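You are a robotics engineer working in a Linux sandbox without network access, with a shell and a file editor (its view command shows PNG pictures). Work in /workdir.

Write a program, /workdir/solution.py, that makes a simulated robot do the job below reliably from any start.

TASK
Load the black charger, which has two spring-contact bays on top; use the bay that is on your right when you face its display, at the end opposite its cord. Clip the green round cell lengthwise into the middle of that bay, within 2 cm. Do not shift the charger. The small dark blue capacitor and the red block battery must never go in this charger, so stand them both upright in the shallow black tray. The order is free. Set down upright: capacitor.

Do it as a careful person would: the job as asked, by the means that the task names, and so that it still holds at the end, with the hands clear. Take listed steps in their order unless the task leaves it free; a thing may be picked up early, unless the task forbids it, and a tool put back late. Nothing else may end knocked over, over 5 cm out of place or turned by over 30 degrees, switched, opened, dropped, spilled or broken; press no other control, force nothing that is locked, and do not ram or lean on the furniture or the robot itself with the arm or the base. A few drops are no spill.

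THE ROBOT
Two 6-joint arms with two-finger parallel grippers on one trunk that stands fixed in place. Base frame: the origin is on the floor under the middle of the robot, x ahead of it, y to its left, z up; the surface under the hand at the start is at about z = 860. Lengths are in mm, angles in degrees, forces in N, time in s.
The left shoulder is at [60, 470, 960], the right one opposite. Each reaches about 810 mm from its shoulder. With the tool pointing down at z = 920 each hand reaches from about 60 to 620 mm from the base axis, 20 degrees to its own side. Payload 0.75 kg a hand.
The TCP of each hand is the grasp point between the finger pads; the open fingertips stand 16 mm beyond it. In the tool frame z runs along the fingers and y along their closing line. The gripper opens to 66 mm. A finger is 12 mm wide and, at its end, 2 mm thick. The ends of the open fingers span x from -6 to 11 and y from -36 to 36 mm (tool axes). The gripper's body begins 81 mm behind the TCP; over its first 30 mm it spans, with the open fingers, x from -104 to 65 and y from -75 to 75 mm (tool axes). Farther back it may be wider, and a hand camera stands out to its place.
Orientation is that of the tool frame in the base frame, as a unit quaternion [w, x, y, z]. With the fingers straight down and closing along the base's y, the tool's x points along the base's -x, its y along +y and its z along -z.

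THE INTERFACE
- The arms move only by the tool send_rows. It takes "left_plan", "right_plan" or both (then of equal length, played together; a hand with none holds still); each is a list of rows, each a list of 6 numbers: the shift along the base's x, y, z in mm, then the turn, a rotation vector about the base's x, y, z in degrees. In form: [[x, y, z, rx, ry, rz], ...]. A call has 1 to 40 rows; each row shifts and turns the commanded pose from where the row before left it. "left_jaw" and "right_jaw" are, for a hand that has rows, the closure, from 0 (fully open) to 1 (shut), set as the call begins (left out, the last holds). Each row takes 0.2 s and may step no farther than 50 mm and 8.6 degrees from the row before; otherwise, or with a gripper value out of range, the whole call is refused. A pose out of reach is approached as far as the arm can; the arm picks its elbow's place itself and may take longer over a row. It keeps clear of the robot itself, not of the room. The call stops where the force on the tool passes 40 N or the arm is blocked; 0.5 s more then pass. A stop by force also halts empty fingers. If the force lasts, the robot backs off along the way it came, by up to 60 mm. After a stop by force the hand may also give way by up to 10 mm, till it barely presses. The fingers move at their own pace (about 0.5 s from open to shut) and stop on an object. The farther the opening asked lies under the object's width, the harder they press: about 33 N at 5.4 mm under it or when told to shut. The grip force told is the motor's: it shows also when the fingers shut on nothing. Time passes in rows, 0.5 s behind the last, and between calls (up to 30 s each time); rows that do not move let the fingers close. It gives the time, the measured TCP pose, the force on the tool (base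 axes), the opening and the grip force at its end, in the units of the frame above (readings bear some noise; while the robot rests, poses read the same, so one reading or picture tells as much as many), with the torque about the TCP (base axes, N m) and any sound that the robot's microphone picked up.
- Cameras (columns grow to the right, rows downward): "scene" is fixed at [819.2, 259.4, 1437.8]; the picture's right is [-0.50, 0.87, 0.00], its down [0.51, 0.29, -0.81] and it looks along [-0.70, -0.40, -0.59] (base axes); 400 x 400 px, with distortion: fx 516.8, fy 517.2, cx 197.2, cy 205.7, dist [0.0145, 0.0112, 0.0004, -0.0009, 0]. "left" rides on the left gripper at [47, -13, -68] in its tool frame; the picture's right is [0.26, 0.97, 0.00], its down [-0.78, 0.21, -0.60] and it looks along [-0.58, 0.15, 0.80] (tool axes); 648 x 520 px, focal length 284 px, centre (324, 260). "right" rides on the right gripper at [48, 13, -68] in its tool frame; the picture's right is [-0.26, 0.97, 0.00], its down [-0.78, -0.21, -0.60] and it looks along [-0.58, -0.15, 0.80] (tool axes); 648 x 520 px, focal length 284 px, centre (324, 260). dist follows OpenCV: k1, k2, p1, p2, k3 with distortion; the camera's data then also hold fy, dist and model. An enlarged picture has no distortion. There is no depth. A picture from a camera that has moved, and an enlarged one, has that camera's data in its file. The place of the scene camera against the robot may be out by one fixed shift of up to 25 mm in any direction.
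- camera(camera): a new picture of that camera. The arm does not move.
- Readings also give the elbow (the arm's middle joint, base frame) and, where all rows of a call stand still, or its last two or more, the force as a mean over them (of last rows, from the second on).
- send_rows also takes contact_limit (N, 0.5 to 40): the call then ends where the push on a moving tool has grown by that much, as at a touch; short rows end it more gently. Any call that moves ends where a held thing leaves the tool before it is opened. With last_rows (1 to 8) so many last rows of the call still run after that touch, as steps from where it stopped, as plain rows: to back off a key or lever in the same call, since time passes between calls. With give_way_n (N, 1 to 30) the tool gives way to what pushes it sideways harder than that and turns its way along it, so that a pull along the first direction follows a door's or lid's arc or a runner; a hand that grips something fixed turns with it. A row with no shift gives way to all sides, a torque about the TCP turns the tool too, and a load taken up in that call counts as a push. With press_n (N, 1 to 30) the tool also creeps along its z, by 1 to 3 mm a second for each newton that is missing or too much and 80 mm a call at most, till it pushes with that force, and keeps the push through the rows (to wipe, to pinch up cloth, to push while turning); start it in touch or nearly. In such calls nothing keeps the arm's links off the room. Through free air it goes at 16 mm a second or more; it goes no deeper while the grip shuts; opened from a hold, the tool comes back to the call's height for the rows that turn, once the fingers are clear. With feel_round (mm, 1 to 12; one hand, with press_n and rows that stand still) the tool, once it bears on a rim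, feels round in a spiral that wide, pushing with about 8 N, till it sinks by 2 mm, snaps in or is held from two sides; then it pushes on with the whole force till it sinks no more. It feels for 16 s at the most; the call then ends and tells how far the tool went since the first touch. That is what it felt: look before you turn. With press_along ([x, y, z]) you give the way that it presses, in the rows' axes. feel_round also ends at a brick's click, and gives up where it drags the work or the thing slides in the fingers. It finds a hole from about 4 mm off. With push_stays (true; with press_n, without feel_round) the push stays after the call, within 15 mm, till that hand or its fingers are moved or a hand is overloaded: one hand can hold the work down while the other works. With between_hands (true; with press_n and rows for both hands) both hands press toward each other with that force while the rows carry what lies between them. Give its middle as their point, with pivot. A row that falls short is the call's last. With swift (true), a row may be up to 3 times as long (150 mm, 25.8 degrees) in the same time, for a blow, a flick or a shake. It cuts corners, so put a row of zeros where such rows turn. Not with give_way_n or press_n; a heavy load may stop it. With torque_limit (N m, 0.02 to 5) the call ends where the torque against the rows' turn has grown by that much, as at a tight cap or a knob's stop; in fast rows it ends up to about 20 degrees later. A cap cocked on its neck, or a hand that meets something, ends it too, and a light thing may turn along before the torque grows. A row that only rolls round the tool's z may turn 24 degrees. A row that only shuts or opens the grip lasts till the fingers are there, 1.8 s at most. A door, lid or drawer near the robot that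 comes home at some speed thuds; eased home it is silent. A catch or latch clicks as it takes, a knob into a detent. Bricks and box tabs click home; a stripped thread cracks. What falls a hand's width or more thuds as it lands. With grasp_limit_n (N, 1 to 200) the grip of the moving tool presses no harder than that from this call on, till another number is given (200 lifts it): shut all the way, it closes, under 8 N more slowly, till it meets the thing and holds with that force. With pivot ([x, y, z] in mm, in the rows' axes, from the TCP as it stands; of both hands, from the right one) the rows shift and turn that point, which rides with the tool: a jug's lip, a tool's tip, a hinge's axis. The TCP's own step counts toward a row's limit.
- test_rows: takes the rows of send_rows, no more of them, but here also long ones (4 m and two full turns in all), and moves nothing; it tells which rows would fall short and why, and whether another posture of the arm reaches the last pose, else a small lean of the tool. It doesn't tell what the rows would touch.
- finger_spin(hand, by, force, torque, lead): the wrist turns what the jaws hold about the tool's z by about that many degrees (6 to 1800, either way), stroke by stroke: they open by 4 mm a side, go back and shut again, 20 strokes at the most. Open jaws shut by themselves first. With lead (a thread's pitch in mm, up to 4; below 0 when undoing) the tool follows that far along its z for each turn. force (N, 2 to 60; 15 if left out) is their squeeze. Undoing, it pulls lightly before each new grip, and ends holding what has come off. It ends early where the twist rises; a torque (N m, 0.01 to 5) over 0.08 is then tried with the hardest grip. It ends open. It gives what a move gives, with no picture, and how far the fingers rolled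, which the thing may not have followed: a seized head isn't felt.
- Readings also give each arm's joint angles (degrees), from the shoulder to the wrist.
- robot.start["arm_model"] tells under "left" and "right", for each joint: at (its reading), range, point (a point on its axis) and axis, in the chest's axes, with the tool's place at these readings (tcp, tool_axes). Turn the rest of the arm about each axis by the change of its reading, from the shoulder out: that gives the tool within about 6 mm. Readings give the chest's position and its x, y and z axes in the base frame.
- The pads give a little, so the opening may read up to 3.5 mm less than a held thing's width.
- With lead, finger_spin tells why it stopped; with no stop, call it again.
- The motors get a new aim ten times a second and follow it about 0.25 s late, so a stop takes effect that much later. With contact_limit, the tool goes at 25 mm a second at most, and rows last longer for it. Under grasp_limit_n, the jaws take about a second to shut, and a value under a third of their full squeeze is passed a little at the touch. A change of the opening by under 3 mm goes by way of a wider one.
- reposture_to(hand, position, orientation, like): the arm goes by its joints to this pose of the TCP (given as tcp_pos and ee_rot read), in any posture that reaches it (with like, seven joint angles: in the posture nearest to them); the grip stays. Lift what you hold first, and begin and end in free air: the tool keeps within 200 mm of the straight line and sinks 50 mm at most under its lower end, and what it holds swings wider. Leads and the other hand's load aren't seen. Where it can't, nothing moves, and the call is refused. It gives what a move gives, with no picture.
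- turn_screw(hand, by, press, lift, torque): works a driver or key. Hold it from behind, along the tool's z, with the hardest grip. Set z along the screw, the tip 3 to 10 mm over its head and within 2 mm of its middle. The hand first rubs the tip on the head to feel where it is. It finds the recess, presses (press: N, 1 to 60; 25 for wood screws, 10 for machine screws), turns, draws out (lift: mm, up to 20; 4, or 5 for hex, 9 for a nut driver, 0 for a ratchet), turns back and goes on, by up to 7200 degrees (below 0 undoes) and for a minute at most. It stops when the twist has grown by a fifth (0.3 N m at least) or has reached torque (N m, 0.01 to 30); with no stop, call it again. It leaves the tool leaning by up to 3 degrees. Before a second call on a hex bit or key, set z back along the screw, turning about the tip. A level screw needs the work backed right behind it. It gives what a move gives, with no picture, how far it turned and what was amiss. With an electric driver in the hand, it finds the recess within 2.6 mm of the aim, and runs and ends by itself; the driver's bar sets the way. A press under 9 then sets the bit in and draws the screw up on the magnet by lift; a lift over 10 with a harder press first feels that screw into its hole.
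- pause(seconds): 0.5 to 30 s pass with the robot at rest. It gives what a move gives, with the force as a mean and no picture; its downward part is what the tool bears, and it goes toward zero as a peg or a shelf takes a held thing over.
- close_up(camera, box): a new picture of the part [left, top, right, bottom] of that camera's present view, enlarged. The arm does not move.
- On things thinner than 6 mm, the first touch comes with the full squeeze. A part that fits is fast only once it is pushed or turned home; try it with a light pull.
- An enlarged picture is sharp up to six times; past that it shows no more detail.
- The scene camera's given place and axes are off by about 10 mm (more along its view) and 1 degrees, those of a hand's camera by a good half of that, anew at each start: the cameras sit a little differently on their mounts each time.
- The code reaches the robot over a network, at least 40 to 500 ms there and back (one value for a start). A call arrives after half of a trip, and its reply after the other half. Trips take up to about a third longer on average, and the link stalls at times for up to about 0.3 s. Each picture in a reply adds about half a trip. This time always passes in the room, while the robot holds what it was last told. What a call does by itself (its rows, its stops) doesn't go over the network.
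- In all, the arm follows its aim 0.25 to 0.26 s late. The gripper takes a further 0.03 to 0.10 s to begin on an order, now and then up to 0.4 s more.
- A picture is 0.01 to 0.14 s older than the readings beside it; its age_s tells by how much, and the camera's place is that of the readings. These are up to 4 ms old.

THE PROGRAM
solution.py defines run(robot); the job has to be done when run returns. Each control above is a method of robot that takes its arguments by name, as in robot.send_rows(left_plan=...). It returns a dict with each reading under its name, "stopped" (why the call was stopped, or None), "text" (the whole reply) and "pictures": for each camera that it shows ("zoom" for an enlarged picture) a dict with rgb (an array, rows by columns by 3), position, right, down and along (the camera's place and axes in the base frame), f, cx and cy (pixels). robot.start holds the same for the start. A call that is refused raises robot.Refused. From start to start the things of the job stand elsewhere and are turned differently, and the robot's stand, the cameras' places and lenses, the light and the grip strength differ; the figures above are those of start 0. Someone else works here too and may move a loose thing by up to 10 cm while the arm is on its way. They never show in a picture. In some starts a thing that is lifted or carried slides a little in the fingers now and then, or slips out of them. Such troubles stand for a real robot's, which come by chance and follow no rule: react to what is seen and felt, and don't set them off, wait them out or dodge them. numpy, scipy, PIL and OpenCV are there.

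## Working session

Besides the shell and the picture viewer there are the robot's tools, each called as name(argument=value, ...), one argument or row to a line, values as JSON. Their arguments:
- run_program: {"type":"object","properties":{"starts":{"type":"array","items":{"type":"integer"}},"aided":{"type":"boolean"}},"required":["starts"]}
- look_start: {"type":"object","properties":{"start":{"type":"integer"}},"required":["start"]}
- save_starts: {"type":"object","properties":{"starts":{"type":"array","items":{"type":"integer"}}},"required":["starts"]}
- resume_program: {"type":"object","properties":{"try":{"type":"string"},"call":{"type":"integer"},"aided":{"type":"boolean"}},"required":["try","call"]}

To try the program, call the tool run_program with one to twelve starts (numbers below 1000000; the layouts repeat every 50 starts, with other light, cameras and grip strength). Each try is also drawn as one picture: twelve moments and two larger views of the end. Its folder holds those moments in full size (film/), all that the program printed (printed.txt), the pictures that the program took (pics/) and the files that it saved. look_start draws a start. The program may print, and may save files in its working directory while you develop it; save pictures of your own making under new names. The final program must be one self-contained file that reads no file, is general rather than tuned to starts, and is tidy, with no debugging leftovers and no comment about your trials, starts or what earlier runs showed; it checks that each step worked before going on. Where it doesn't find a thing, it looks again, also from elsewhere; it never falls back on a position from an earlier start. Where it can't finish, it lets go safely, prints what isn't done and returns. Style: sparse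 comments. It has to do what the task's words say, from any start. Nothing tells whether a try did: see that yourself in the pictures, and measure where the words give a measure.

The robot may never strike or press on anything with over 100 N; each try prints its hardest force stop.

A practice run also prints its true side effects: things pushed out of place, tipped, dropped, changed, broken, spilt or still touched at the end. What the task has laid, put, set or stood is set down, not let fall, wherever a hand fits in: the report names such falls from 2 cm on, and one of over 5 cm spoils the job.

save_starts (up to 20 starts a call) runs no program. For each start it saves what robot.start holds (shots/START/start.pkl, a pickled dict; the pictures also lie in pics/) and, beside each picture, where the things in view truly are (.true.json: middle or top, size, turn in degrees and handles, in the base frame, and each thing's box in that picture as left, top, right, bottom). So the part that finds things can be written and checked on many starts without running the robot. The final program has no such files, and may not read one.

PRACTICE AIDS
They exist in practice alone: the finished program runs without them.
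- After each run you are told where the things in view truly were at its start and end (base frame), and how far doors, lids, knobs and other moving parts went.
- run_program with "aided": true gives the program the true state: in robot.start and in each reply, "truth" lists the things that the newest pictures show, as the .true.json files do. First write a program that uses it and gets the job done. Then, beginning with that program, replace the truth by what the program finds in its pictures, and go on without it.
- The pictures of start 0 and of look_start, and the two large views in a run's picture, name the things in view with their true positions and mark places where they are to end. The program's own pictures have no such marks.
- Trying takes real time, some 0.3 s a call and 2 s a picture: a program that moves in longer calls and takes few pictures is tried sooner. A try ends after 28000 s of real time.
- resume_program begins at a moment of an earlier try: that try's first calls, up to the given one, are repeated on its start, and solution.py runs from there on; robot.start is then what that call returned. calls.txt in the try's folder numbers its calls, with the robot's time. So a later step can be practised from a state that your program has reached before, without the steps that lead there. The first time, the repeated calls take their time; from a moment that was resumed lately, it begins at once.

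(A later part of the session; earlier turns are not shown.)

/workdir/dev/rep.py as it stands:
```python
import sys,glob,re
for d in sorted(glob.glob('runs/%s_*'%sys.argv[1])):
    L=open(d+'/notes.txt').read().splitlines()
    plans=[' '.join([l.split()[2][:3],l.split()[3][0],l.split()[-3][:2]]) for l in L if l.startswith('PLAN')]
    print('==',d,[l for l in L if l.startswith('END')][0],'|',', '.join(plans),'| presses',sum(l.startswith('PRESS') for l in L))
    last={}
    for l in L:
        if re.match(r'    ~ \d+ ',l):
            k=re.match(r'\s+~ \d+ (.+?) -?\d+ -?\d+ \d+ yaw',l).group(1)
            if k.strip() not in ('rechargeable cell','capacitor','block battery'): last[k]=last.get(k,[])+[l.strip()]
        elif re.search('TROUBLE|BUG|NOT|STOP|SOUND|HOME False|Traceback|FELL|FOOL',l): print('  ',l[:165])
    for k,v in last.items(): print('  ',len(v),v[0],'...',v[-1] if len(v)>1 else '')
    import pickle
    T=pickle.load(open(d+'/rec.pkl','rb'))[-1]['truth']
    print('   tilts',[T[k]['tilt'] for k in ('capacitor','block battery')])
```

run_program(
  starts=[14,15,25,27,29,30,31,32],
  aided=true,
)

```text
start 14: the program ran to its end; ended at 1082 s after 655 calls; force stops 0; side effects: capacitor on the floor; picture: runs/028_start14/film.png
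truly, at the start (base frame, mm): rechargeable cell middle [364.0, 63.0, 867.0], turned 0.0 degrees; right charger bay top [448.0, 50.0, 896.0], turned 0.0 degrees; capacitor middle [243.0, 108.0, 875.0], turned -45.0 degrees; antistatic tray top [380.0, -200.0, 863.0], turned 0.0 degrees; block battery middle [257.0, 210.0, 884.0], turned 106.0 degrees; cell charger middle [430.0, 50.0, 883.0], turned 0.0 degrees; cell charger cord middle [451.0, 202.0, 878.0]; antistatic tray middle [380.0, -200.0, 871.0], turned 0.0 degrees; cell charger plug middle [440.0, 300.0, 881.0], turned 0.0 degrees; antistatic brush middle [490.0, 220.0, 868.0], turned 0.0 degrees; cleaning cloth middle [318.0, 368.0, 861.0]; supply lead plug middle [538.0, 0.0, 863.0], turned -90.0 degrees; blue audio board middle [535.0, 282.0, 865.0], turned -98.0 degrees; supply lead middle [616.0, 99.0, 863.0]; lab beaker middle [525.0, 440.0, 907.0], turned -90.0 degrees; ultrasonic bath power switch middle [617.0, 374.0, 891.0], turned to -12.0 degrees (shut -12.0, open 12.0)
truly, at the end (base frame, mm): rechargeable cell middle [446.0, 51.0, 903.0], turned 0.0 degrees; right charger bay top [448.0, 50.0, 896.0], turned 0.0 degrees; antistatic tray top [380.0, -200.0, 863.0], turned 0.0 degrees; block battery middle [350.0, -195.0, 888.0], turned 105.0 degrees; cleaning cloth middle [318.0, 368.0, 861.0]; cell charger plug middle [440.0, 300.0, 881.0], turned 0.0 degrees; antistatic tray middle [380.0, -200.0, 871.0], turned 0.0 degrees; lab beaker middle [525.0, 440.0, 907.0], turned -90.0 degrees; cell charger cord middle [451.0, 202.0, 878.0]; antistatic brush middle [490.0, 220.0, 868.0], turned 0.0 degrees; blue audio board middle [535.0, 282.0, 865.0], turned -98.0 degrees; four-port controller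 board middle [576.0, -324.0, 882.0], turned -90.0 degrees; card loader board middle [590.0, -463.0, 882.0], turned -88.0 degrees; disc hub middle [620.0, -453.0, 919.0], turned to -0.0 degrees (shut 0.0, open 360.0); ultrasonic bath power switch middle [617.0, 374.0, 891.0], turned to -12.0 degrees (shut -12.0, open 12.0); bath start button middle [620.0, 422.0, 892.0], slid to -0.0 (shut 0.0, open 2.0)
truly, parts that move: ultrasonic bath power switch turns from -12 (shut) to 12 (open) degrees: -12 at the start, -12 to -12 on the way, -12 at the end; left contact spring slides from 0 (shut) to 3 (open) mm: -0 at the start, -0 to -0 on the way, -0 at the end; right contact spring slides from 0 (shut) to 3 (open) mm: -0 at the start, -0 to 1.1 on the way, 1.1 at the end; disc hub turns from 0 (shut) to 360 (open) degrees: -0 at the start, -0 to -0 on the way, -0 at the end; fan push switch slides from 0 (shut) to 3 (open) mm: -0 at the start, -0 to -0 on the way, -0 at the end; fan rotor turns from 0 (shut) to 360 (open) degrees: 0 at the start, 0 to 0 on the way, 0 at the end; bath start button slides from 0 (shut) to 2 (open) mm: -0 at the start, -0 to -0 on the way, -0 at the end; bath lid turns from 0 (shut) to 105 (open) degrees: -0 at the start, -0 to -0 on the way, -0 at the end
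TROUBLE 78 dropped on purpose
TROUBLE 139 dropped on purpose
TROUBLE 243 the capacitor wasn't found
TROUBLE 270 dropped on purpose
TROUBLE 437 the capacitor wasn't found
TROUBLE 542 the capacitor wasn't found
TROUBLE 647 the capacitor wasn't found
Done: the battery in the tray
NOT done: the capacitor in the tray
Done: the cell in the charger

start 15: the program ran to its end; ended at 521 s after 332 calls; force stops 1, the hardest at 40 N; side effects: none; picture: runs/028_start15/film.png
truly, at the start (base frame, mm): rechargeable cell middle [321.0, -70.0, 867.0], turned 0.0 degrees; right charger bay top [498.0, 0.0, 896.0], turned 0.0 degrees; capacitor middle [429.0, 101.0, 875.0], turned 2.0 degrees; antistatic tray top [430.0, -250.0, 863.0], turned 0.0 degrees; block battery middle [339.0, 179.0, 884.0], turned -104.0 degrees; antistatic tray middle [430.0, -250.0, 871.0], turned 0.0 degrees; left contact spring middle [463.0, -25.0, 903.0], slid to -0.0 (shut 0.0, open 3.0); cell charger middle [480.0, 0.0, 883.0], turned 0.0 degrees; right contact spring middle [498.0, -25.0, 903.0], slid to -0.0 (shut 0.0, open 3.0); cell charger cord middle [501.0, 152.0, 878.0]; cleaning cloth middle [368.0, 318.0, 861.0]; cell charger plug middle [490.0, 250.0, 881.0], turned 0.0 degrees; antistatic brush middle [540.0, 170.0, 868.0], turned 0.0 degrees; supply lead plug middle [588.0, -50.0, 863.0], turned -90.0 degrees; four-port controller board middle [626.0, -374.0, 882.0], turned -90.0 degrees; fan push switch middle [680.0, -341.0, 903.0], slid to -0.0 (shut 0.0, open 3.0)
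truly, at the end (base frame, mm): rechargeable cell middle [503.0, 1.0, 903.0], turned 2.0 degrees; right charger bay top [504.0, 1.0, 896.0], turned 2.0 degrees; capacitor middle [462.0, -246.0, 879.0], turned 179.0 degrees; antistatic tray top [430.0, -250.0, 863.0], turned 0.0 degrees; block battery middle [400.0, -250.0, 888.0], turned -91.0 degrees; cleaning cloth middle [368.0, 318.0, 861.0]; antistatic tray middle [430.0, -250.0, 871.0], turned 0.0 degrees; cell charger cord middle [502.0, 153.0, 878.0]; four-port controller board middle [626.0, -374.0, 882.0], turned -90.0 degrees; left contact spring middle [469.0, -26.0, 903.0], slid to -0.0 (shut 0.0, open 3.0); card loader board middle [640.0, -513.0, 882.0], turned -88.0 degrees
truly, parts that move: left contact spring slides from 0 (shut) to 3 (open) mm: -0 at the start, -0 to -0 on the way, -0 at the end; right contact spring slides from 0 (shut) to 3 (open) mm: -0 at the start, -0 to 1.2 on the way, 1.1 at the end; fan push switch slides from 0 (shut) to 3 (open) mm: -0 at the start, -0 to -0 on the way, -0 at the end; bath start button slides from 0 (shut) to 2 (open) mm: -0 at the start, -0 to -0 on the way, -0 at the end; ultrasonic bath power switch turns from -12 (shut) to 12 (open) degrees: -12 at the start, -12 to -12 on the way, -12 at the end; voltage dial turns from 0 (shut) to 240 (open) degrees: 0 at the start, 0 to 0 on the way, 0 at the end; disc hub turns from 0 (shut) to 360 (open) degrees: -0 at the start, -0 to -0 on the way, -0 at the end; reset lever turns from 0 (shut) to 22 (open) degrees: -0 at the start, -0 to -0 on the way, -0 at the end
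TROUBLE 69 dropped on purpose
TROUBLE 77 the left hand was stopped: stopped in row 6 (left hand): the force on the tool passed its limit at 40 N (the r
TROUBLE 131 dropped on purpose
TROUBLE 211 dropped on purpose
Done: the battery in the tray
Done: the capacitor in the tray
Done: the cell in the charger

start 25: the program ran to its end; ended at 404 s after 326 calls; force stops 0; side effects: none; picture: runs/028_start25/film.png
truly, at the start (base frame, mm): rechargeable cell middle [323.0, -46.0, 867.0], turned 0.0 degrees; right charger bay top [448.0, 50.0, 896.0], turned 0.0 degrees; capacitor middle [211.0, 162.0, 875.0], turned 72.0 degrees; antistatic tray top [380.0, -200.0, 863.0], turned 0.0 degrees; block battery middle [427.0, 353.0, 884.0], turned -2.0 degrees; cell charger cord middle [451.0, 202.0, 878.0]; cell charger plug middle [440.0, 300.0, 881.0], turned 0.0 degrees; antistatic brush middle [490.0, 220.0, 868.0], turned 0.0 degrees; left contact spring middle [413.0, 25.0, 903.0], slid to -0.0 (shut 0.0, open 3.0); cell charger middle [430.0, 50.0, 883.0], turned 0.0 degrees; cleaning cloth middle [318.0, 368.0, 861.0]; right contact spring middle [448.0, 25.0, 903.0], slid to -0.0 (shut 0.0, open 3.0); antistatic tray middle [380.0, -200.0, 871.0], turned 0.0 degrees; blue audio board middle [535.0, 282.0, 865.0], turned -98.0 degrees; lab beaker middle [525.0, 440.0, 907.0], turned -90.0 degrees; supply lead plug middle [538.0, 0.0, 863.0], turned -90.0 degrees
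truly, at the end (base frame, mm): rechargeable cell middle [448.0, 51.0, 903.0], turned 0.0 degrees; right charger bay top [448.0, 50.0, 896.0], turned 0.0 degrees; capacitor middle [412.0, -198.0, 879.0], turned 7.0 degrees; antistatic tray top [380.0, -200.0, 863.0], turned 0.0 degrees; block battery middle [347.0, -199.0, 888.0], turned 0.0 degrees; cleaning cloth middle [318.0, 368.0, 861.0]; cell charger plug middle [440.0, 300.0, 881.0], turned 0.0 degrees; antistatic tray middle [380.0, -200.0, 871.0], turned 0.0 degrees; cell charger cord middle [451.0, 202.0, 878.0]; lab beaker middle [525.0, 440.0, 907.0], turned -90.0 degrees; antistatic brush middle [490.0, 220.0, 868.0], turned 0.0 degrees; blue audio board middle [535.0, 282.0, 865.0], turned -98.0 degrees; four-port controller board middle [576.0, -324.0, 882.0], turned -90.0 degrees; card loader board middle [590.0, -463.0, 882.0], turned -88.0 degrees; ultrasonic bath power switch middle [617.0, 374.0, 891.0], turned to -12.0 degrees (shut -12.0, open 12.0); disc hub middle [620.0, -453.0, 919.0], turned to -0.0 degrees (shut 0.0, open 360.0)
truly, parts that move: left contact spring slides from 0 (shut) to 3 (open) mm: -0 at the start, -0 to -0 on the way, -0 at the end; right contact spring slides from 0 (shut) to 3 (open) mm: -0 at the start, -0 to 1.2 on the way, 1.1 at the end; ultrasonic bath power switch turns from -12 (shut) to 12 (open) degrees: -12 at the start, -12 to -12 on the way, -12 at the end; bath start button slides from 0 (shut) to 2 (open) mm: -0 at the start, -0 to -0 on the way, -0 at the end; disc hub turns from 0 (shut) to 360 (open) degrees: -0 at the start, -0 to -0 on the way, -0 at the end; fan push switch slides from 0 (shut) to 3 (open) mm: -0 at the start, -0 to -0 on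 the way, -0 at the end; bath lid turns from 0 (shut) to 105 (open) degrees: -0 at the start, -0 to -0 on the way, -0 at the end; reset lever turns from 0 (shut) to 22 (open) degrees: -0 at the start, -0 to -0 on the way, -0 at the end
TROUBLE 78 dropped on purpose
TROUBLE 158 dropped on purpose
TROUBLE 230 dropped on purpose
Done: the battery in the tray
Done: the capacitor in the tray
Done: the cell in the charger

start 27: the program ran to its end; ended at 526 s after 288 calls; force stops 0; side effects: none; picture: runs/028_start27/film.png
truly, at the start (base frame, mm): rechargeable cell middle [452.0, -97.0, 867.0], turned 0.0 degrees; right charger bay top [448.0, 50.0, 896.0], turned 0.0 degrees; capacitor middle [240.0, 160.0, 875.0], turned -130.0 degrees; antistatic tray top [380.0, -200.0, 863.0], turned 0.0 degrees; block battery middle [298.0, 256.0, 884.0], turned 72.0 degrees; cell charger cord middle [451.0, 202.0, 878.0]; cell charger middle [430.0, 50.0, 883.0], turned 0.0 degrees; cell charger plug middle [440.0, 300.0, 881.0], turned 0.0 degrees; antistatic brush middle [490.0, 220.0, 868.0], turned 0.0 degrees; antistatic tray middle [380.0, -200.0, 871.0], turned 0.0 degrees; cleaning cloth middle [318.0, 368.0, 861.0]; blue audio board middle [535.0, 282.0, 865.0], turned -98.0 degrees; supply lead plug middle [538.0, 0.0, 863.0], turned -90.0 degrees; supply lead middle [616.0, 99.0, 863.0]; lab beaker middle [525.0, 440.0, 907.0], turned -90.0 degrees; ultrasonic bath power switch middle [617.0, 374.0, 891.0], turned to -12.0 degrees (shut -12.0, open 12.0)
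truly, at the end (base frame, mm): rechargeable cell middle [448.0, 52.0, 903.0], turned 0.0 degrees; right charger bay top [448.0, 51.0, 896.0], turned 1.0 degrees; capacitor middle [427.0, -200.0, 879.0], turned -110.0 degrees; antistatic tray top [380.0, -200.0, 863.0], turned 0.0 degrees; block battery middle [349.0, -200.0, 888.0], turned 74.0 degrees; cleaning cloth middle [318.0, 368.0, 861.0]; cell charger plug middle [440.0, 300.0, 881.0], turned 0.0 degrees; antistatic tray middle [380.0, -200.0, 871.0], turned 0.0 degrees; lab beaker middle [525.0, 440.0, 907.0], turned -90.0 degrees; cell charger cord middle [451.0, 203.0, 878.0]; antistatic brush middle [490.0, 220.0, 868.0], turned 0.0 degrees; blue audio board middle [535.0, 282.0, 865.0], turned -98.0 degrees; four-port controller board middle [576.0, -324.0, 882.0], turned -90.0 degrees; card loader board middle [590.0, -463.0, 882.0], turned -88.0 degrees; disc hub middle [620.0, -453.0, 919.0], turned to -0.0 degrees (shut 0.0, open 360.0); cell charger middle [430.0, 51.0, 883.0], turned 1.0 degrees
truly, parts that move: ultrasonic bath power switch turns from -12 (shut) to 12 (open) degrees: -12 at the start, -12 to -12 on the way, -12 at the end; fan push switch slides from 0 (shut) to 3 (open) mm: -0 at the start, -0 to -0 on the way, -0 at the end; voltage dial turns from 0 (shut) to 240 (open) degrees: 0 at the start, 0 to 0 on the way, 0 at the end; left contact spring slides from 0 (shut) to 3 (open) mm: -0 at the start, -0 to -0 on the way, -0 at the end; right contact spring slides from 0 (shut) to 3 (open) mm: -0 at the start, -0 to 1.2 on the way, 1.2 at the end; disc hub turns from 0 (shut) to 360 (open) degrees: -0 at the start, -0 to -0 on the way, -0 at the end; bath start button slides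 from 0 (shut) to 2 (open) mm: -0 at the start, -0 to -0 on the way, -0 at the end; reset lever turns from 0 (shut) to 22 (open) degrees: -0 at the start, -0 to -0 on the way, -0 at the end
TROUBLE 62 dropped on purpose
TROUBLE 120 dropped on purpose
TROUBLE 189 dropped on purpose
Done: the battery in the tray
Done: the capacitor in the tray
Done: the cell in the charger

start 29: the program ran to its end; ended at 515 s after 337 calls; force stops 1, the hardest at 40 N; side effects: none; picture: runs/028_start29/film.png
truly, at the start (base frame, mm): rechargeable cell middle [409.0, -27.0, 867.0], turned 0.0 degrees; right charger bay top [498.0, 0.0, 896.0], turned 0.0 degrees; capacitor middle [444.0, 92.0, 875.0], turned 164.0 degrees; antistatic tray top [430.0, -250.0, 863.0], turned 0.0 degrees; block battery middle [403.0, 224.0, 884.0], turned 179.0 degrees; antistatic tray middle [430.0, -250.0, 871.0], turned 0.0 degrees; left contact spring middle [463.0, -25.0, 903.0], slid to -0.0 (shut 0.0, open 3.0); cell charger middle [480.0, 0.0, 883.0], turned 0.0 degrees; cell charger cord middle [501.0, 152.0, 878.0]; cleaning cloth middle [368.0, 318.0, 861.0]; cell charger plug middle [490.0, 250.0, 881.0], turned 0.0 degrees; antistatic brush middle [540.0, 170.0, 868.0], turned 0.0 degrees; supply lead plug middle [588.0, -50.0, 863.0], turned -90.0 degrees; blue audio board middle [585.0, 232.0, 865.0], turned -98.0 degrees; four-port controller board middle [626.0, -374.0, 882.0], turned -90.0 degrees; supply lead middle [666.0, 49.0, 863.0]
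truly, at the end (base frame, mm): rechargeable cell middle [497.0, 1.0, 903.0], turned 0.0 degrees; right charger bay top [498.0, 0.0, 896.0], turned 0.0 degrees; capacitor middle [464.0, -251.0, 879.0], turned 39.0 degrees; antistatic tray top [430.0, -250.0, 863.0], turned 0.0 degrees; block battery middle [398.0, -251.0, 888.0], turned -165.0 degrees; cleaning cloth middle [368.0, 318.0, 861.0]; antistatic tray middle [430.0, -250.0, 871.0], turned 0.0 degrees; cell charger plug middle [490.0, 250.0, 881.0], turned 0.0 degrees; lab beaker middle [575.0, 390.0, 907.0], turned -90.0 degrees; cell charger cord middle [501.0, 152.0, 878.0]; antistatic brush middle [540.0, 170.0, 868.0], turned 0.0 degrees; four-port controller board middle [626.0, -374.0, 882.0], turned -90.0 degrees; blue audio board middle [585.0, 232.0, 865.0], turned -98.0 degrees; left contact spring middle [463.0, -25.0, 903.0], slid to -0.0 (shut 0.0, open 3.0); card loader board middle [640.0, -513.0, 882.0], turned -88.0 degrees
truly, parts that move: left contact spring slides from 0 (shut) to 3 (open) mm: -0 at the start, -0 to -0 on the way, -0 at the end; bath start button slides from 0 (shut) to 2 (open) mm: -0 at the start, -0 to -0 on the way, -0 at the end; ultrasonic bath power switch turns from -12 (shut) to 12 (open) degrees: -12 at the start, -12 to -12 on the way, -12 at the end; right contact spring slides from 0 (shut) to 3 (open) mm: -0 at the start, -0 to 1.2 on the way, 1.2 at the end; fan push switch slides from 0 (shut) to 3 (open) mm: -0 at the start, -0 to -0 on the way, -0 at the end; disc hub turns from 0 (shut) to 360 (open) degrees: -0 at the start, -0 to -0 on the way, -0 at the end; reset lever turns from 0 (shut) to 22 (open) degrees: -0 at the start, -0 to -0 on the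 way, -0 at the end; voltage dial turns from 0 (shut) to 240 (open) degrees: 0 at the start, 0 to 0 on the way, 0 at the end
TROUBLE 66 dropped on purpose
TROUBLE 170 dropped on purpose
TROUBLE 249 dropped on purpose
Done: the battery in the tray
Done: the capacitor in the tray
Done: the cell in the charger

start 30: the program ran to its end; ended at 692 s after 444 calls; force stops 0; side effects: none; picture: runs/028_start30/film.png
truly, at the start (base frame, mm): rechargeable cell middle [279.0, 2.0, 867.0], turned 0.0 degrees; right charger bay top [448.0, 100.0, 896.0], turned 0.0 degrees; capacitor middle [426.0, 187.0, 875.0], turned -172.0 degrees; antistatic tray top [380.0, -150.0, 863.0], turned 0.0 degrees; block battery middle [361.0, 291.0, 884.0], turned 86.0 degrees; cell charger middle [430.0, 100.0, 883.0], turned 0.0 degrees; right contact spring middle [448.0, 74.0, 903.0], slid to -0.0 (shut 0.0, open 3.0); antistatic tray middle [380.0, -150.0, 871.0], turned 0.0 degrees; cell charger cord middle [455.0, 253.0, 877.0]; antistatic brush middle [490.0, 270.0, 868.0], turned 0.0 degrees; cell charger plug middle [440.0, 350.0, 881.0], turned 0.0 degrees; supply lead plug middle [538.0, 50.0, 863.0], turned -90.0 degrees; cleaning cloth middle [318.0, 418.0, 861.0]; blue audio board middle [535.0, 332.0, 865.0], turned -98.0 degrees; supply lead middle [616.0, 149.0, 863.0]; four-port controller board middle [576.0, -274.0, 882.0], turned -90.0 degrees
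truly, at the end (base frame, mm): rechargeable cell middle [436.0, 102.0, 903.0], turned -5.0 degrees; right charger bay top [435.0, 101.0, 896.0], turned -6.0 degrees; capacitor middle [411.0, -148.0, 879.0], turned -137.0 degrees; antistatic tray top [380.0, -149.0, 863.0], turned 0.0 degrees; block battery middle [351.0, -148.0, 888.0], turned 87.0 degrees; cleaning cloth middle [318.0, 418.0, 861.0]; cell charger plug middle [440.0, 351.0, 881.0], turned -1.0 degrees; cell charger cord middle [453.0, 254.0, 877.0]; antistatic brush middle [490.0, 271.0, 868.0], turned -1.0 degrees; antistatic tray middle [380.0, -149.0, 871.0], turned 0.0 degrees; lab beaker middle [525.0, 490.0, 907.0], turned -90.0 degrees; blue audio board middle [535.0, 332.0, 865.0], turned -98.0 degrees; cell charger middle [417.0, 103.0, 883.0], turned -6.0 degrees; left contact spring middle [397.0, 80.0, 903.0], slid to -0.0 (shut 0.0, open 3.0); jug of flux cleaner middle [506.0, 600.0, 923.0], turned 0.0 degrees; four-port controller board middle [576.0, -274.0, 882.0], turned -90.0 degrees
truly, parts that move: right contact spring slides from 0 (shut) to 3 (open) mm: -0 at the start, -0 to 1.3 on the way, 1.2 at the end; ultrasonic bath power switch turns from -12 (shut) to 12 (open) degrees: -12 at the start, -12 to -12 on the way, -12 at the end; left contact spring slides from 0 (shut) to 3 (open) mm: -0 at the start, -0 to 0.6 on the way, -0 at the end; disc hub turns from 0 (shut) to 360 (open) degrees: -0 at the start, -0 to -0 on the way, -0 at the end; fan push switch slides from 0 (shut) to 3 (open) mm: -0 at the start, -0 to -0 on the way, -0 at the end; reset lever turns from 0 (shut) to 22 (open) degrees: -0 at the start, -0 to -0 on the way, -0 at the end; bath start button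 slides from 0 (shut) to 2 (open) mm: -0 at the start, -0 to -0 on the way, -0 at the end; voltage dial turns from 0 (shut) to 240 (open) degrees: 0 at the start, 0 to 0 on the way, 0 at the end
TROUBLE 80 dropped on purpose
TROUBLE 183 dropped on purpose
TROUBLE 254 dropped on purpose
TROUBLE 290 the fingers closed to 18 mm on the cell
TROUBLE 309 the fingers closed to 18 mm on the cell
TROUBLE 330 the fingers closed to 18 mm on the cell
TROUBLE 347 the fingers closed to 18 mm on the cell
Done: the battery in the tray
Done: the capacitor in the tray
Done: the cell in the charger

start 31: the program ran to its end; ended at 665 s after 404 calls; force stops 2, the hardest at 57 N; side effects: none; picture: runs/028_start31/film.png
truly, at the start (base frame, mm): rechargeable cell middle [318.0, -82.0, 867.0], turned 0.0 degrees; right charger bay top [448.0, 50.0, 896.0], turned 0.0 degrees; capacitor middle [256.0, 101.0, 875.0], turned 108.0 degrees; antistatic tray top [380.0, -200.0, 863.0], turned 0.0 degrees; block battery middle [380.0, 218.0, 884.0], turned 102.0 degrees; antistatic tray middle [380.0, -200.0, 871.0], turned 0.0 degrees; left contact spring middle [413.0, 25.0, 903.0], slid to -0.0 (shut 0.0, open 3.0); cell charger middle [430.0, 50.0, 883.0], turned 0.0 degrees; right contact spring middle [448.0, 25.0, 903.0], slid to -0.0 (shut 0.0, open 3.0); cell charger cord middle [451.0, 202.0, 878.0]; cell charger plug middle [440.0, 300.0, 881.0], turned 0.0 degrees; antistatic brush middle [490.0, 220.0, 868.0], turned 0.0 degrees; supply lead plug middle [538.0, 0.0, 863.0], turned -90.0 degrees; cleaning cloth middle [318.0, 368.0, 861.0]; four-port controller board middle [576.0, -324.0, 882.0], turned -90.0 degrees; fan push switch middle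 [630.0, -291.0, 903.0], slid to -0.0 (shut 0.0, open 3.0)
truly, at the end (base frame, mm): rechargeable cell middle [447.0, 51.0, 903.0], turned 0.0 degrees; right charger bay top [448.0, 50.0, 896.0], turned 0.0 degrees; capacitor middle [346.0, -212.0, 879.0], turned 135.0 degrees; antistatic tray top [377.0, -215.0, 863.0], turned 4.0 degrees; block battery middle [348.0, -254.0, 888.0], turned 62.0 degrees; cleaning cloth middle [318.0, 368.0, 861.0]; cell charger plug middle [440.0, 300.0, 881.0], turned 0.0 degrees; antistatic tray middle [377.0, -215.0, 871.0], turned 4.0 degrees; lab beaker middle [525.0, 440.0, 907.0], turned -90.0 degrees; cell charger cord middle [451.0, 202.0, 878.0]; antistatic brush middle [490.0, 220.0, 868.0], turned 0.0 degrees; jug of flux cleaner middle [505.0, 550.0, 923.0], turned 0.0 degrees; blue audio board middle [535.0, 282.0, 865.0], turned -98.0 degrees; four-port controller board middle [576.0, -324.0, 882.0], turned -90.0 degrees; card loader board middle [590.0, -463.0, 882.0], turned -88.0 degrees; disc hub middle [620.0, -453.0, 919.0], turned to -0.0 degrees (shut 0.0, open 360.0)
truly, parts that move: left contact spring slides from 0 (shut) to 3 (open) mm: -0 at the start, -0 to -0 on the way, -0 at the end; right contact spring slides from 0 (shut) to 3 (open) mm: -0 at the start, -0 to 1.1 on the way, 1.1 at the end; fan push switch slides from 0 (shut) to 3 (open) mm: -0 at the start, -0 to -0 on the way, -0 at the end; ultrasonic bath power switch turns from -12 (shut) to 12 (open) degrees: -12 at the start, -12 to -12 on the way, -12 at the end; disc hub turns from 0 (shut) to 360 (open) degrees: -0 at the start, -0 to -0 on the way, -0 at the end; reset lever turns from 0 (shut) to 22 (open) degrees: -0 at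 the start, -0 to -0 on the way, -0 at the end; voltage dial turns from 0 (shut) to 240 (open) degrees: 0 at the start, 0 to 0 on the way, 0 at the end
TROUBLE 80 dropped on purpose
TROUBLE 143 dropped on purpose
TROUBLE 194 the right hand was stopped: stopped in row 1 (right hand): the force on the tool passed its limit at 46 N (the
TROUBLE 231 the right hand was stopped: stopped in row 1 (right hand): the force on the tool passed its limit at 57 N (the
TROUBLE 302 dropped on purpose
Done: the battery in the tray
Done: the capacitor in the tray
Done: the cell in the charger

start 32: the program ran to its end; ended at 461 s after 335 calls; force stops 0; side effects: none; picture: runs/028_start32/film.png
truly, at the start (base frame, mm): rechargeable cell middle [253.0, -46.0, 867.0], turned 0.0 degrees; right charger bay top [448.0, 50.0, 896.0], turned 0.0 degrees; capacitor middle [331.0, 70.0, 875.0], turned -133.0 degrees; antistatic tray top [380.0, -200.0, 863.0], turned 0.0 degrees; block battery middle [270.0, 227.0, 884.0], turned -26.0 degrees; antistatic tray middle [380.0, -200.0, 871.0], turned 0.0 degrees; left contact spring middle [413.0, 25.0, 903.0], slid to -0.0 (shut 0.0, open 3.0); cell charger cord middle [451.0, 202.0, 878.0]; cell charger middle [430.0, 50.0, 883.0], turned 0.0 degrees; right contact spring middle [448.0, 25.0, 903.0], slid to -0.0 (shut 0.0, open 3.0); cell charger plug middle [440.0, 300.0, 881.0], turned 0.0 degrees; antistatic brush middle [490.0, 220.0, 868.0], turned 0.0 degrees; cleaning cloth middle [318.0, 368.0, 861.0]; four-port controller board middle [576.0, -324.0, 882.0], turned -90.0 degrees; blue audio board middle [535.0, 282.0, 865.0], turned -98.0 degrees; fan push switch middle [630.0, -291.0, 903.0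], slid to -0.0 (shut 0.0, open 3.0)
truly, at the end (base frame, mm): rechargeable cell middle [449.0, 51.0, 903.0], turned 0.0 degrees; right charger bay top [448.0, 50.0, 896.0], turned 0.0 degrees; capacitor middle [426.0, -202.0, 879.0], turned 178.0 degrees; antistatic tray top [380.0, -200.0, 863.0], turned 0.0 degrees; block battery middle [350.0, -201.0, 888.0], turned -2.0 degrees; cleaning cloth middle [318.0, 368.0, 861.0]; cell charger plug middle [440.0, 300.0, 881.0], turned 0.0 degrees; antistatic tray middle [380.0, -200.0, 871.0], turned 0.0 degrees; cell charger cord middle [451.0, 202.0, 878.0]; antistatic brush middle [490.0, 220.0, 868.0], turned 0.0 degrees; four-port controller board middle [576.0, -324.0, 882.0], turned -90.0 degrees; card loader board middle [590.0, -463.0, 882.0], turned -88.0 degrees; ultrasonic bath power switch middle [617.0, 374.0, 891.0], turned to -12.0 degrees (shut -12.0, open 12.0); bath start button middle [620.0, 422.0, 892.0], slid to -0.0 (shut 0.0, open 2.0); disc hub middle [620.0, -453.0, 919.0], turned to -0.0 degrees (shut 0.0, open 360.0); cell charger middle [430.0, 50.0, 883.0], turned 0.0 degrees
truly, parts that move: left contact spring slides from 0 (shut) to 3 (open) mm: -0 at the start, -0 to -0 on the way, -0 at the end; right contact spring slides from 0 (shut) to 3 (open) mm: -0 at the start, -0 to 1.2 on the way, 1.1 at the end; fan push switch slides from 0 (shut) to 3 (open) mm: -0 at the start, -0 to -0 on the way, -0 at the end; ultrasonic bath power switch turns from -12 (shut) to 12 (open) degrees: -12 at the start, -12 to -12 on the way, -12 at the end; disc hub turns from 0 (shut) to 360 (open) degrees: -0 at the start, -0 to -0 on the way, -0 at the end; reset lever turns from 0 (shut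) to 22 (open) degrees: -0 at the start, -0 to -0 on the way, -0 at the end; bath start button slides from 0 (shut) to 2 (open) mm: -0 at the start, -0 to -0 on the way, -0 at the end; voltage dial turns from 0 (shut) to 240 (open) degrees: 0 at the start, 0 to 0 on the way, 0 at the end
TROUBLE 69 dropped on purpose
TROUBLE 164 dropped on purpose
TROUBLE 243 dropped on purpose
Done: the battery in the tray
Done: the capacitor in the tray
Done: the cell in the charger
```

```bash
cd /workdir; ls; wc -l src/*.py; ls runs | tail -12; python3 dev/rep.py 028 | uniq -f2 | grep -v "dropped on" | cut -c1-200 | head -150
```

```text
dev
pics
runs
shots
solution.py
src
start0
   96 src/10_geom.py
  168 src/20_view.py
  203 src/30_arm.py
  154 src/40_fixtures.py
  167 src/50_things.py
  274 src/60_room.py
  157 src/70_plan.py
  294 src/80_job.py
 1513 total
027_start23
027_start24
027_start26
027_start28
028_start14
028_start15
028_start25
028_start27
028_start29
028_start30
028_start31
028_start32
== runs/028_start14 END 655 1082.0 | bat l be, bat l be, bat r tr, cap r tr, cel l ba, cel l ba, cel l ba | presses 1
   FOOL battery [-98.1 -12.1   0. ]
     SOUND 139 heard: thud
   PRINT TROUBLE 243 the capacitor wasn't found
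   FOOL cell [  4.5 -37.    0. ]
   FELL cell {'centre': [363.0, 65.0, 867.0], 'yaw': 0.0, 'tilt': 7, 'foot_top_z': [860.0, 875.0]}
   PRINT TROUBLE 437 the capacitor wasn't found
   PRINT TROUBLE 542 the capacitor wasn't found
   PRINT TROUBLE 647 the capacitor wasn't found
   PRINT NOT done: the capacitor in the tray
   tilts [90, 0]
== runs/028_start15 END 332 521.1 | bat l be, bat r tr, cap l be, cap r tr, cel l ba, cel l ba, cel l ba | presses 2
     STOP 77 stopped in row 6 (left hand): the force on the tool passed its limit at 40 N (the readings are from after the stop); the commanded pose is now the measured
   PRINT TROUBLE 77 the left hand was stopped: stopped in row 6 (left hand): the force on the tool passed its limit at 40 N (the r
   FELL capacitor {'centre': [315.0, 3.0, 868.0], 'yaw': 3.0, 'tilt': 90, 'foot_top_z': [860.0, 876.0]}
   FOOL cell [-87.5 -13.8   0. ]
   FELL cell {'centre': [481.0, -6.0, 910.0], 'yaw': 1.0, 'tilt': 42, 'foot_top_z': [900.0, 920.0]}
   4 ~ 245 CHARGER 484 -1 883 yaw 1.0 tilt 0 ... ~ 302 CHARGER 486 0 883 yaw 2.0 tilt 0
   tilts [0, 0]
== runs/028_start25 END 326 403.8 | bat l be, bat l be, bat l be, bat r tr, cap l be, cap r tr, cel l ba, cel l ba | presses 1
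   FOOL battery [-24.2  63.4   0. ]
   FELL cell {'centre': [327.0, -43.0, 867.0], 'yaw': 0.0, 'tilt': 1, 'foot_top_z': [860.0, 874.0]}
   tilts [0, 0]
== runs/028_start27 END 288 525.5 | bat l be, bat r tr, cap l be, cap r tr, cel r be, cel l ba | presses 1
   FELL capacitor {'centre': [267.0, 64.0, 868.0], 'yaw': -166.0, 'tilt': 90, 'foot_top_z': [858.0, 878.0]}
   FELL cell {'centre': [315.0, -22.0, 867.0], 'yaw': 0.0, 'tilt': 6, 'foot_top_z': [860.0, 875.0]}
   2 ~ 230 CHARGER 430 51 883 yaw 0.0 tilt 0 ... ~ 231 CHARGER 430 51 883 yaw 1.0 tilt 0
   tilts [0, 0]
== runs/028_start29 END 337 515.3 | bat l be, bat l be, bat r tr, cap l be, cap l be, cap r tr, cel l ba, cel l ba | presses 1
     STOP 75 stopped in row 1 (left hand): the force on the tool passed its limit at 40 N (the readings are from after the stop); the commanded pose is now the measured
   FELL battery {'centre': [361.0, 7.0, 869.0], 'yaw': 177.0, 'tilt': 90, 'foot_top_z': [860.0, 877.0]}
   FOOL capacitor [ 32.2 -29.9   0. ]
   FOOL tray [ 2.5 72.   0. ]
   FELL capacitor {'centre': [402.0, 87.0, 868.0], 'yaw': 106.0, 'tilt': 90, 'foot_top_z': [857.0, 879.0]}
   FELL cell {'centre': [410.0, -24.0, 867.0], 'yaw': 0.0, 'tilt': 3, 'foot_top_z': [860.0, 874.0]}
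   tilts [0, 0]
== runs/028_start30 END 444 691.5 | bat l tr, bat l be, bat r tr, cap l be, cap l be, cap r tr, cel l ba, cel l ba, cel l ba, cel l ba, cel l ba, cel l ba | presses 1
   FELL battery {'centre': [307.0, 5.0, 873.0], 'yaw': 33.0, 'tilt': 90, 'foot_top_z': [860.0, 886.0]}
   FOOL capacitor [13.1 78.4  0. ]
   FELL cell {'centre': [399.0, 72.0, 910.0], 'yaw': -2.0, 'tilt': 0, 'foot_top_z': [903.0, 917.0]}
   PRINT TROUBLE 290 the fingers closed to 18 mm on the cell
   PRINT TROUBLE 309 the fingers closed to 18 mm on the cell
   PRINT TROUBLE 330 the fingers closed to 18 mm on the cell
   PRINT TROUBLE 347 the fingers closed to 18 mm on the cell
   8 ~ 177 CHARGER 428 101 883 yaw 1.0 tilt 0 ... ~ 383 CHARGER 417 103 883 yaw -6.0 tilt 0
   1 ~ 222 TRAY 380 -149 871 yaw 0.0 tilt 0 ... 
   tilts [0, 0]
== runs/028_start31 END 404 664.7 | bat l be, bat l be, bat r tr, cap r tr, cap r tr, cap r tr, cap r tr, cel l ba, cel l ba | presses 1
   FOOL battery [ 41.  -49.3   0. ]
   FOOL tray [65.6 -4.2  0. ]
   FELL capacitor {'centre': [338.0, -33.0, 868.0], 'yaw': 68.0, 'tilt': 90, 'foot_top_z': [857.0, 879.0]}
     STOP 194 stopped in row 1 (right hand): the force on the tool passed its limit at 46 N (the readings are from after the stop); the commanded pose is now the measur
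   PRINT TROUBLE 194 the right hand was stopped: stopped in row 1 (right hand): the force on the tool passed its limit at 46 N (the
     STOP 231 stopped in row 1 (right hand): the force on the tool passed its limit at 57 N (the readings are from after the stop); the commanded pose is now the measur
   PRINT TROUBLE 231 the right hand was stopped: stopped in row 1 (right hand): the force on the tool passed its limit at 57 N (the
   FELL cell {'centre': [443.0, 41.0, 909.0], 'yaw': -17.0, 'tilt': 10, 'foot_top_z': [898.0, 920.0]}
   6 ~ 194 TRAY 380 -199 871 yaw 0.0 tilt 0 ... ~ 279 TRAY 377 -215 871 yaw 4.0 tilt 0
   tilts [0, 0]
== runs/028_start32 END 335 460.8 | bat l be, bat l be, bat r tr, cap r tr, cap r tr, cap r tr, cel l ba, cel l ba | presses 1
   FOOL capacitor [-16.9 -46.    0. ]
   FOOL tray [-28.1 -26.8   0. ]
   FELL cell {'centre': [307.0, -22.0, 867.0], 'yaw': 0.0, 'tilt': 1, 'foot_top_z': [860.0, 874.0]}
     STOP 303 stopped in row 2 (left hand): the held thing left the tool; the commanded pose is now the measured one
   tilts [0, 0]
```

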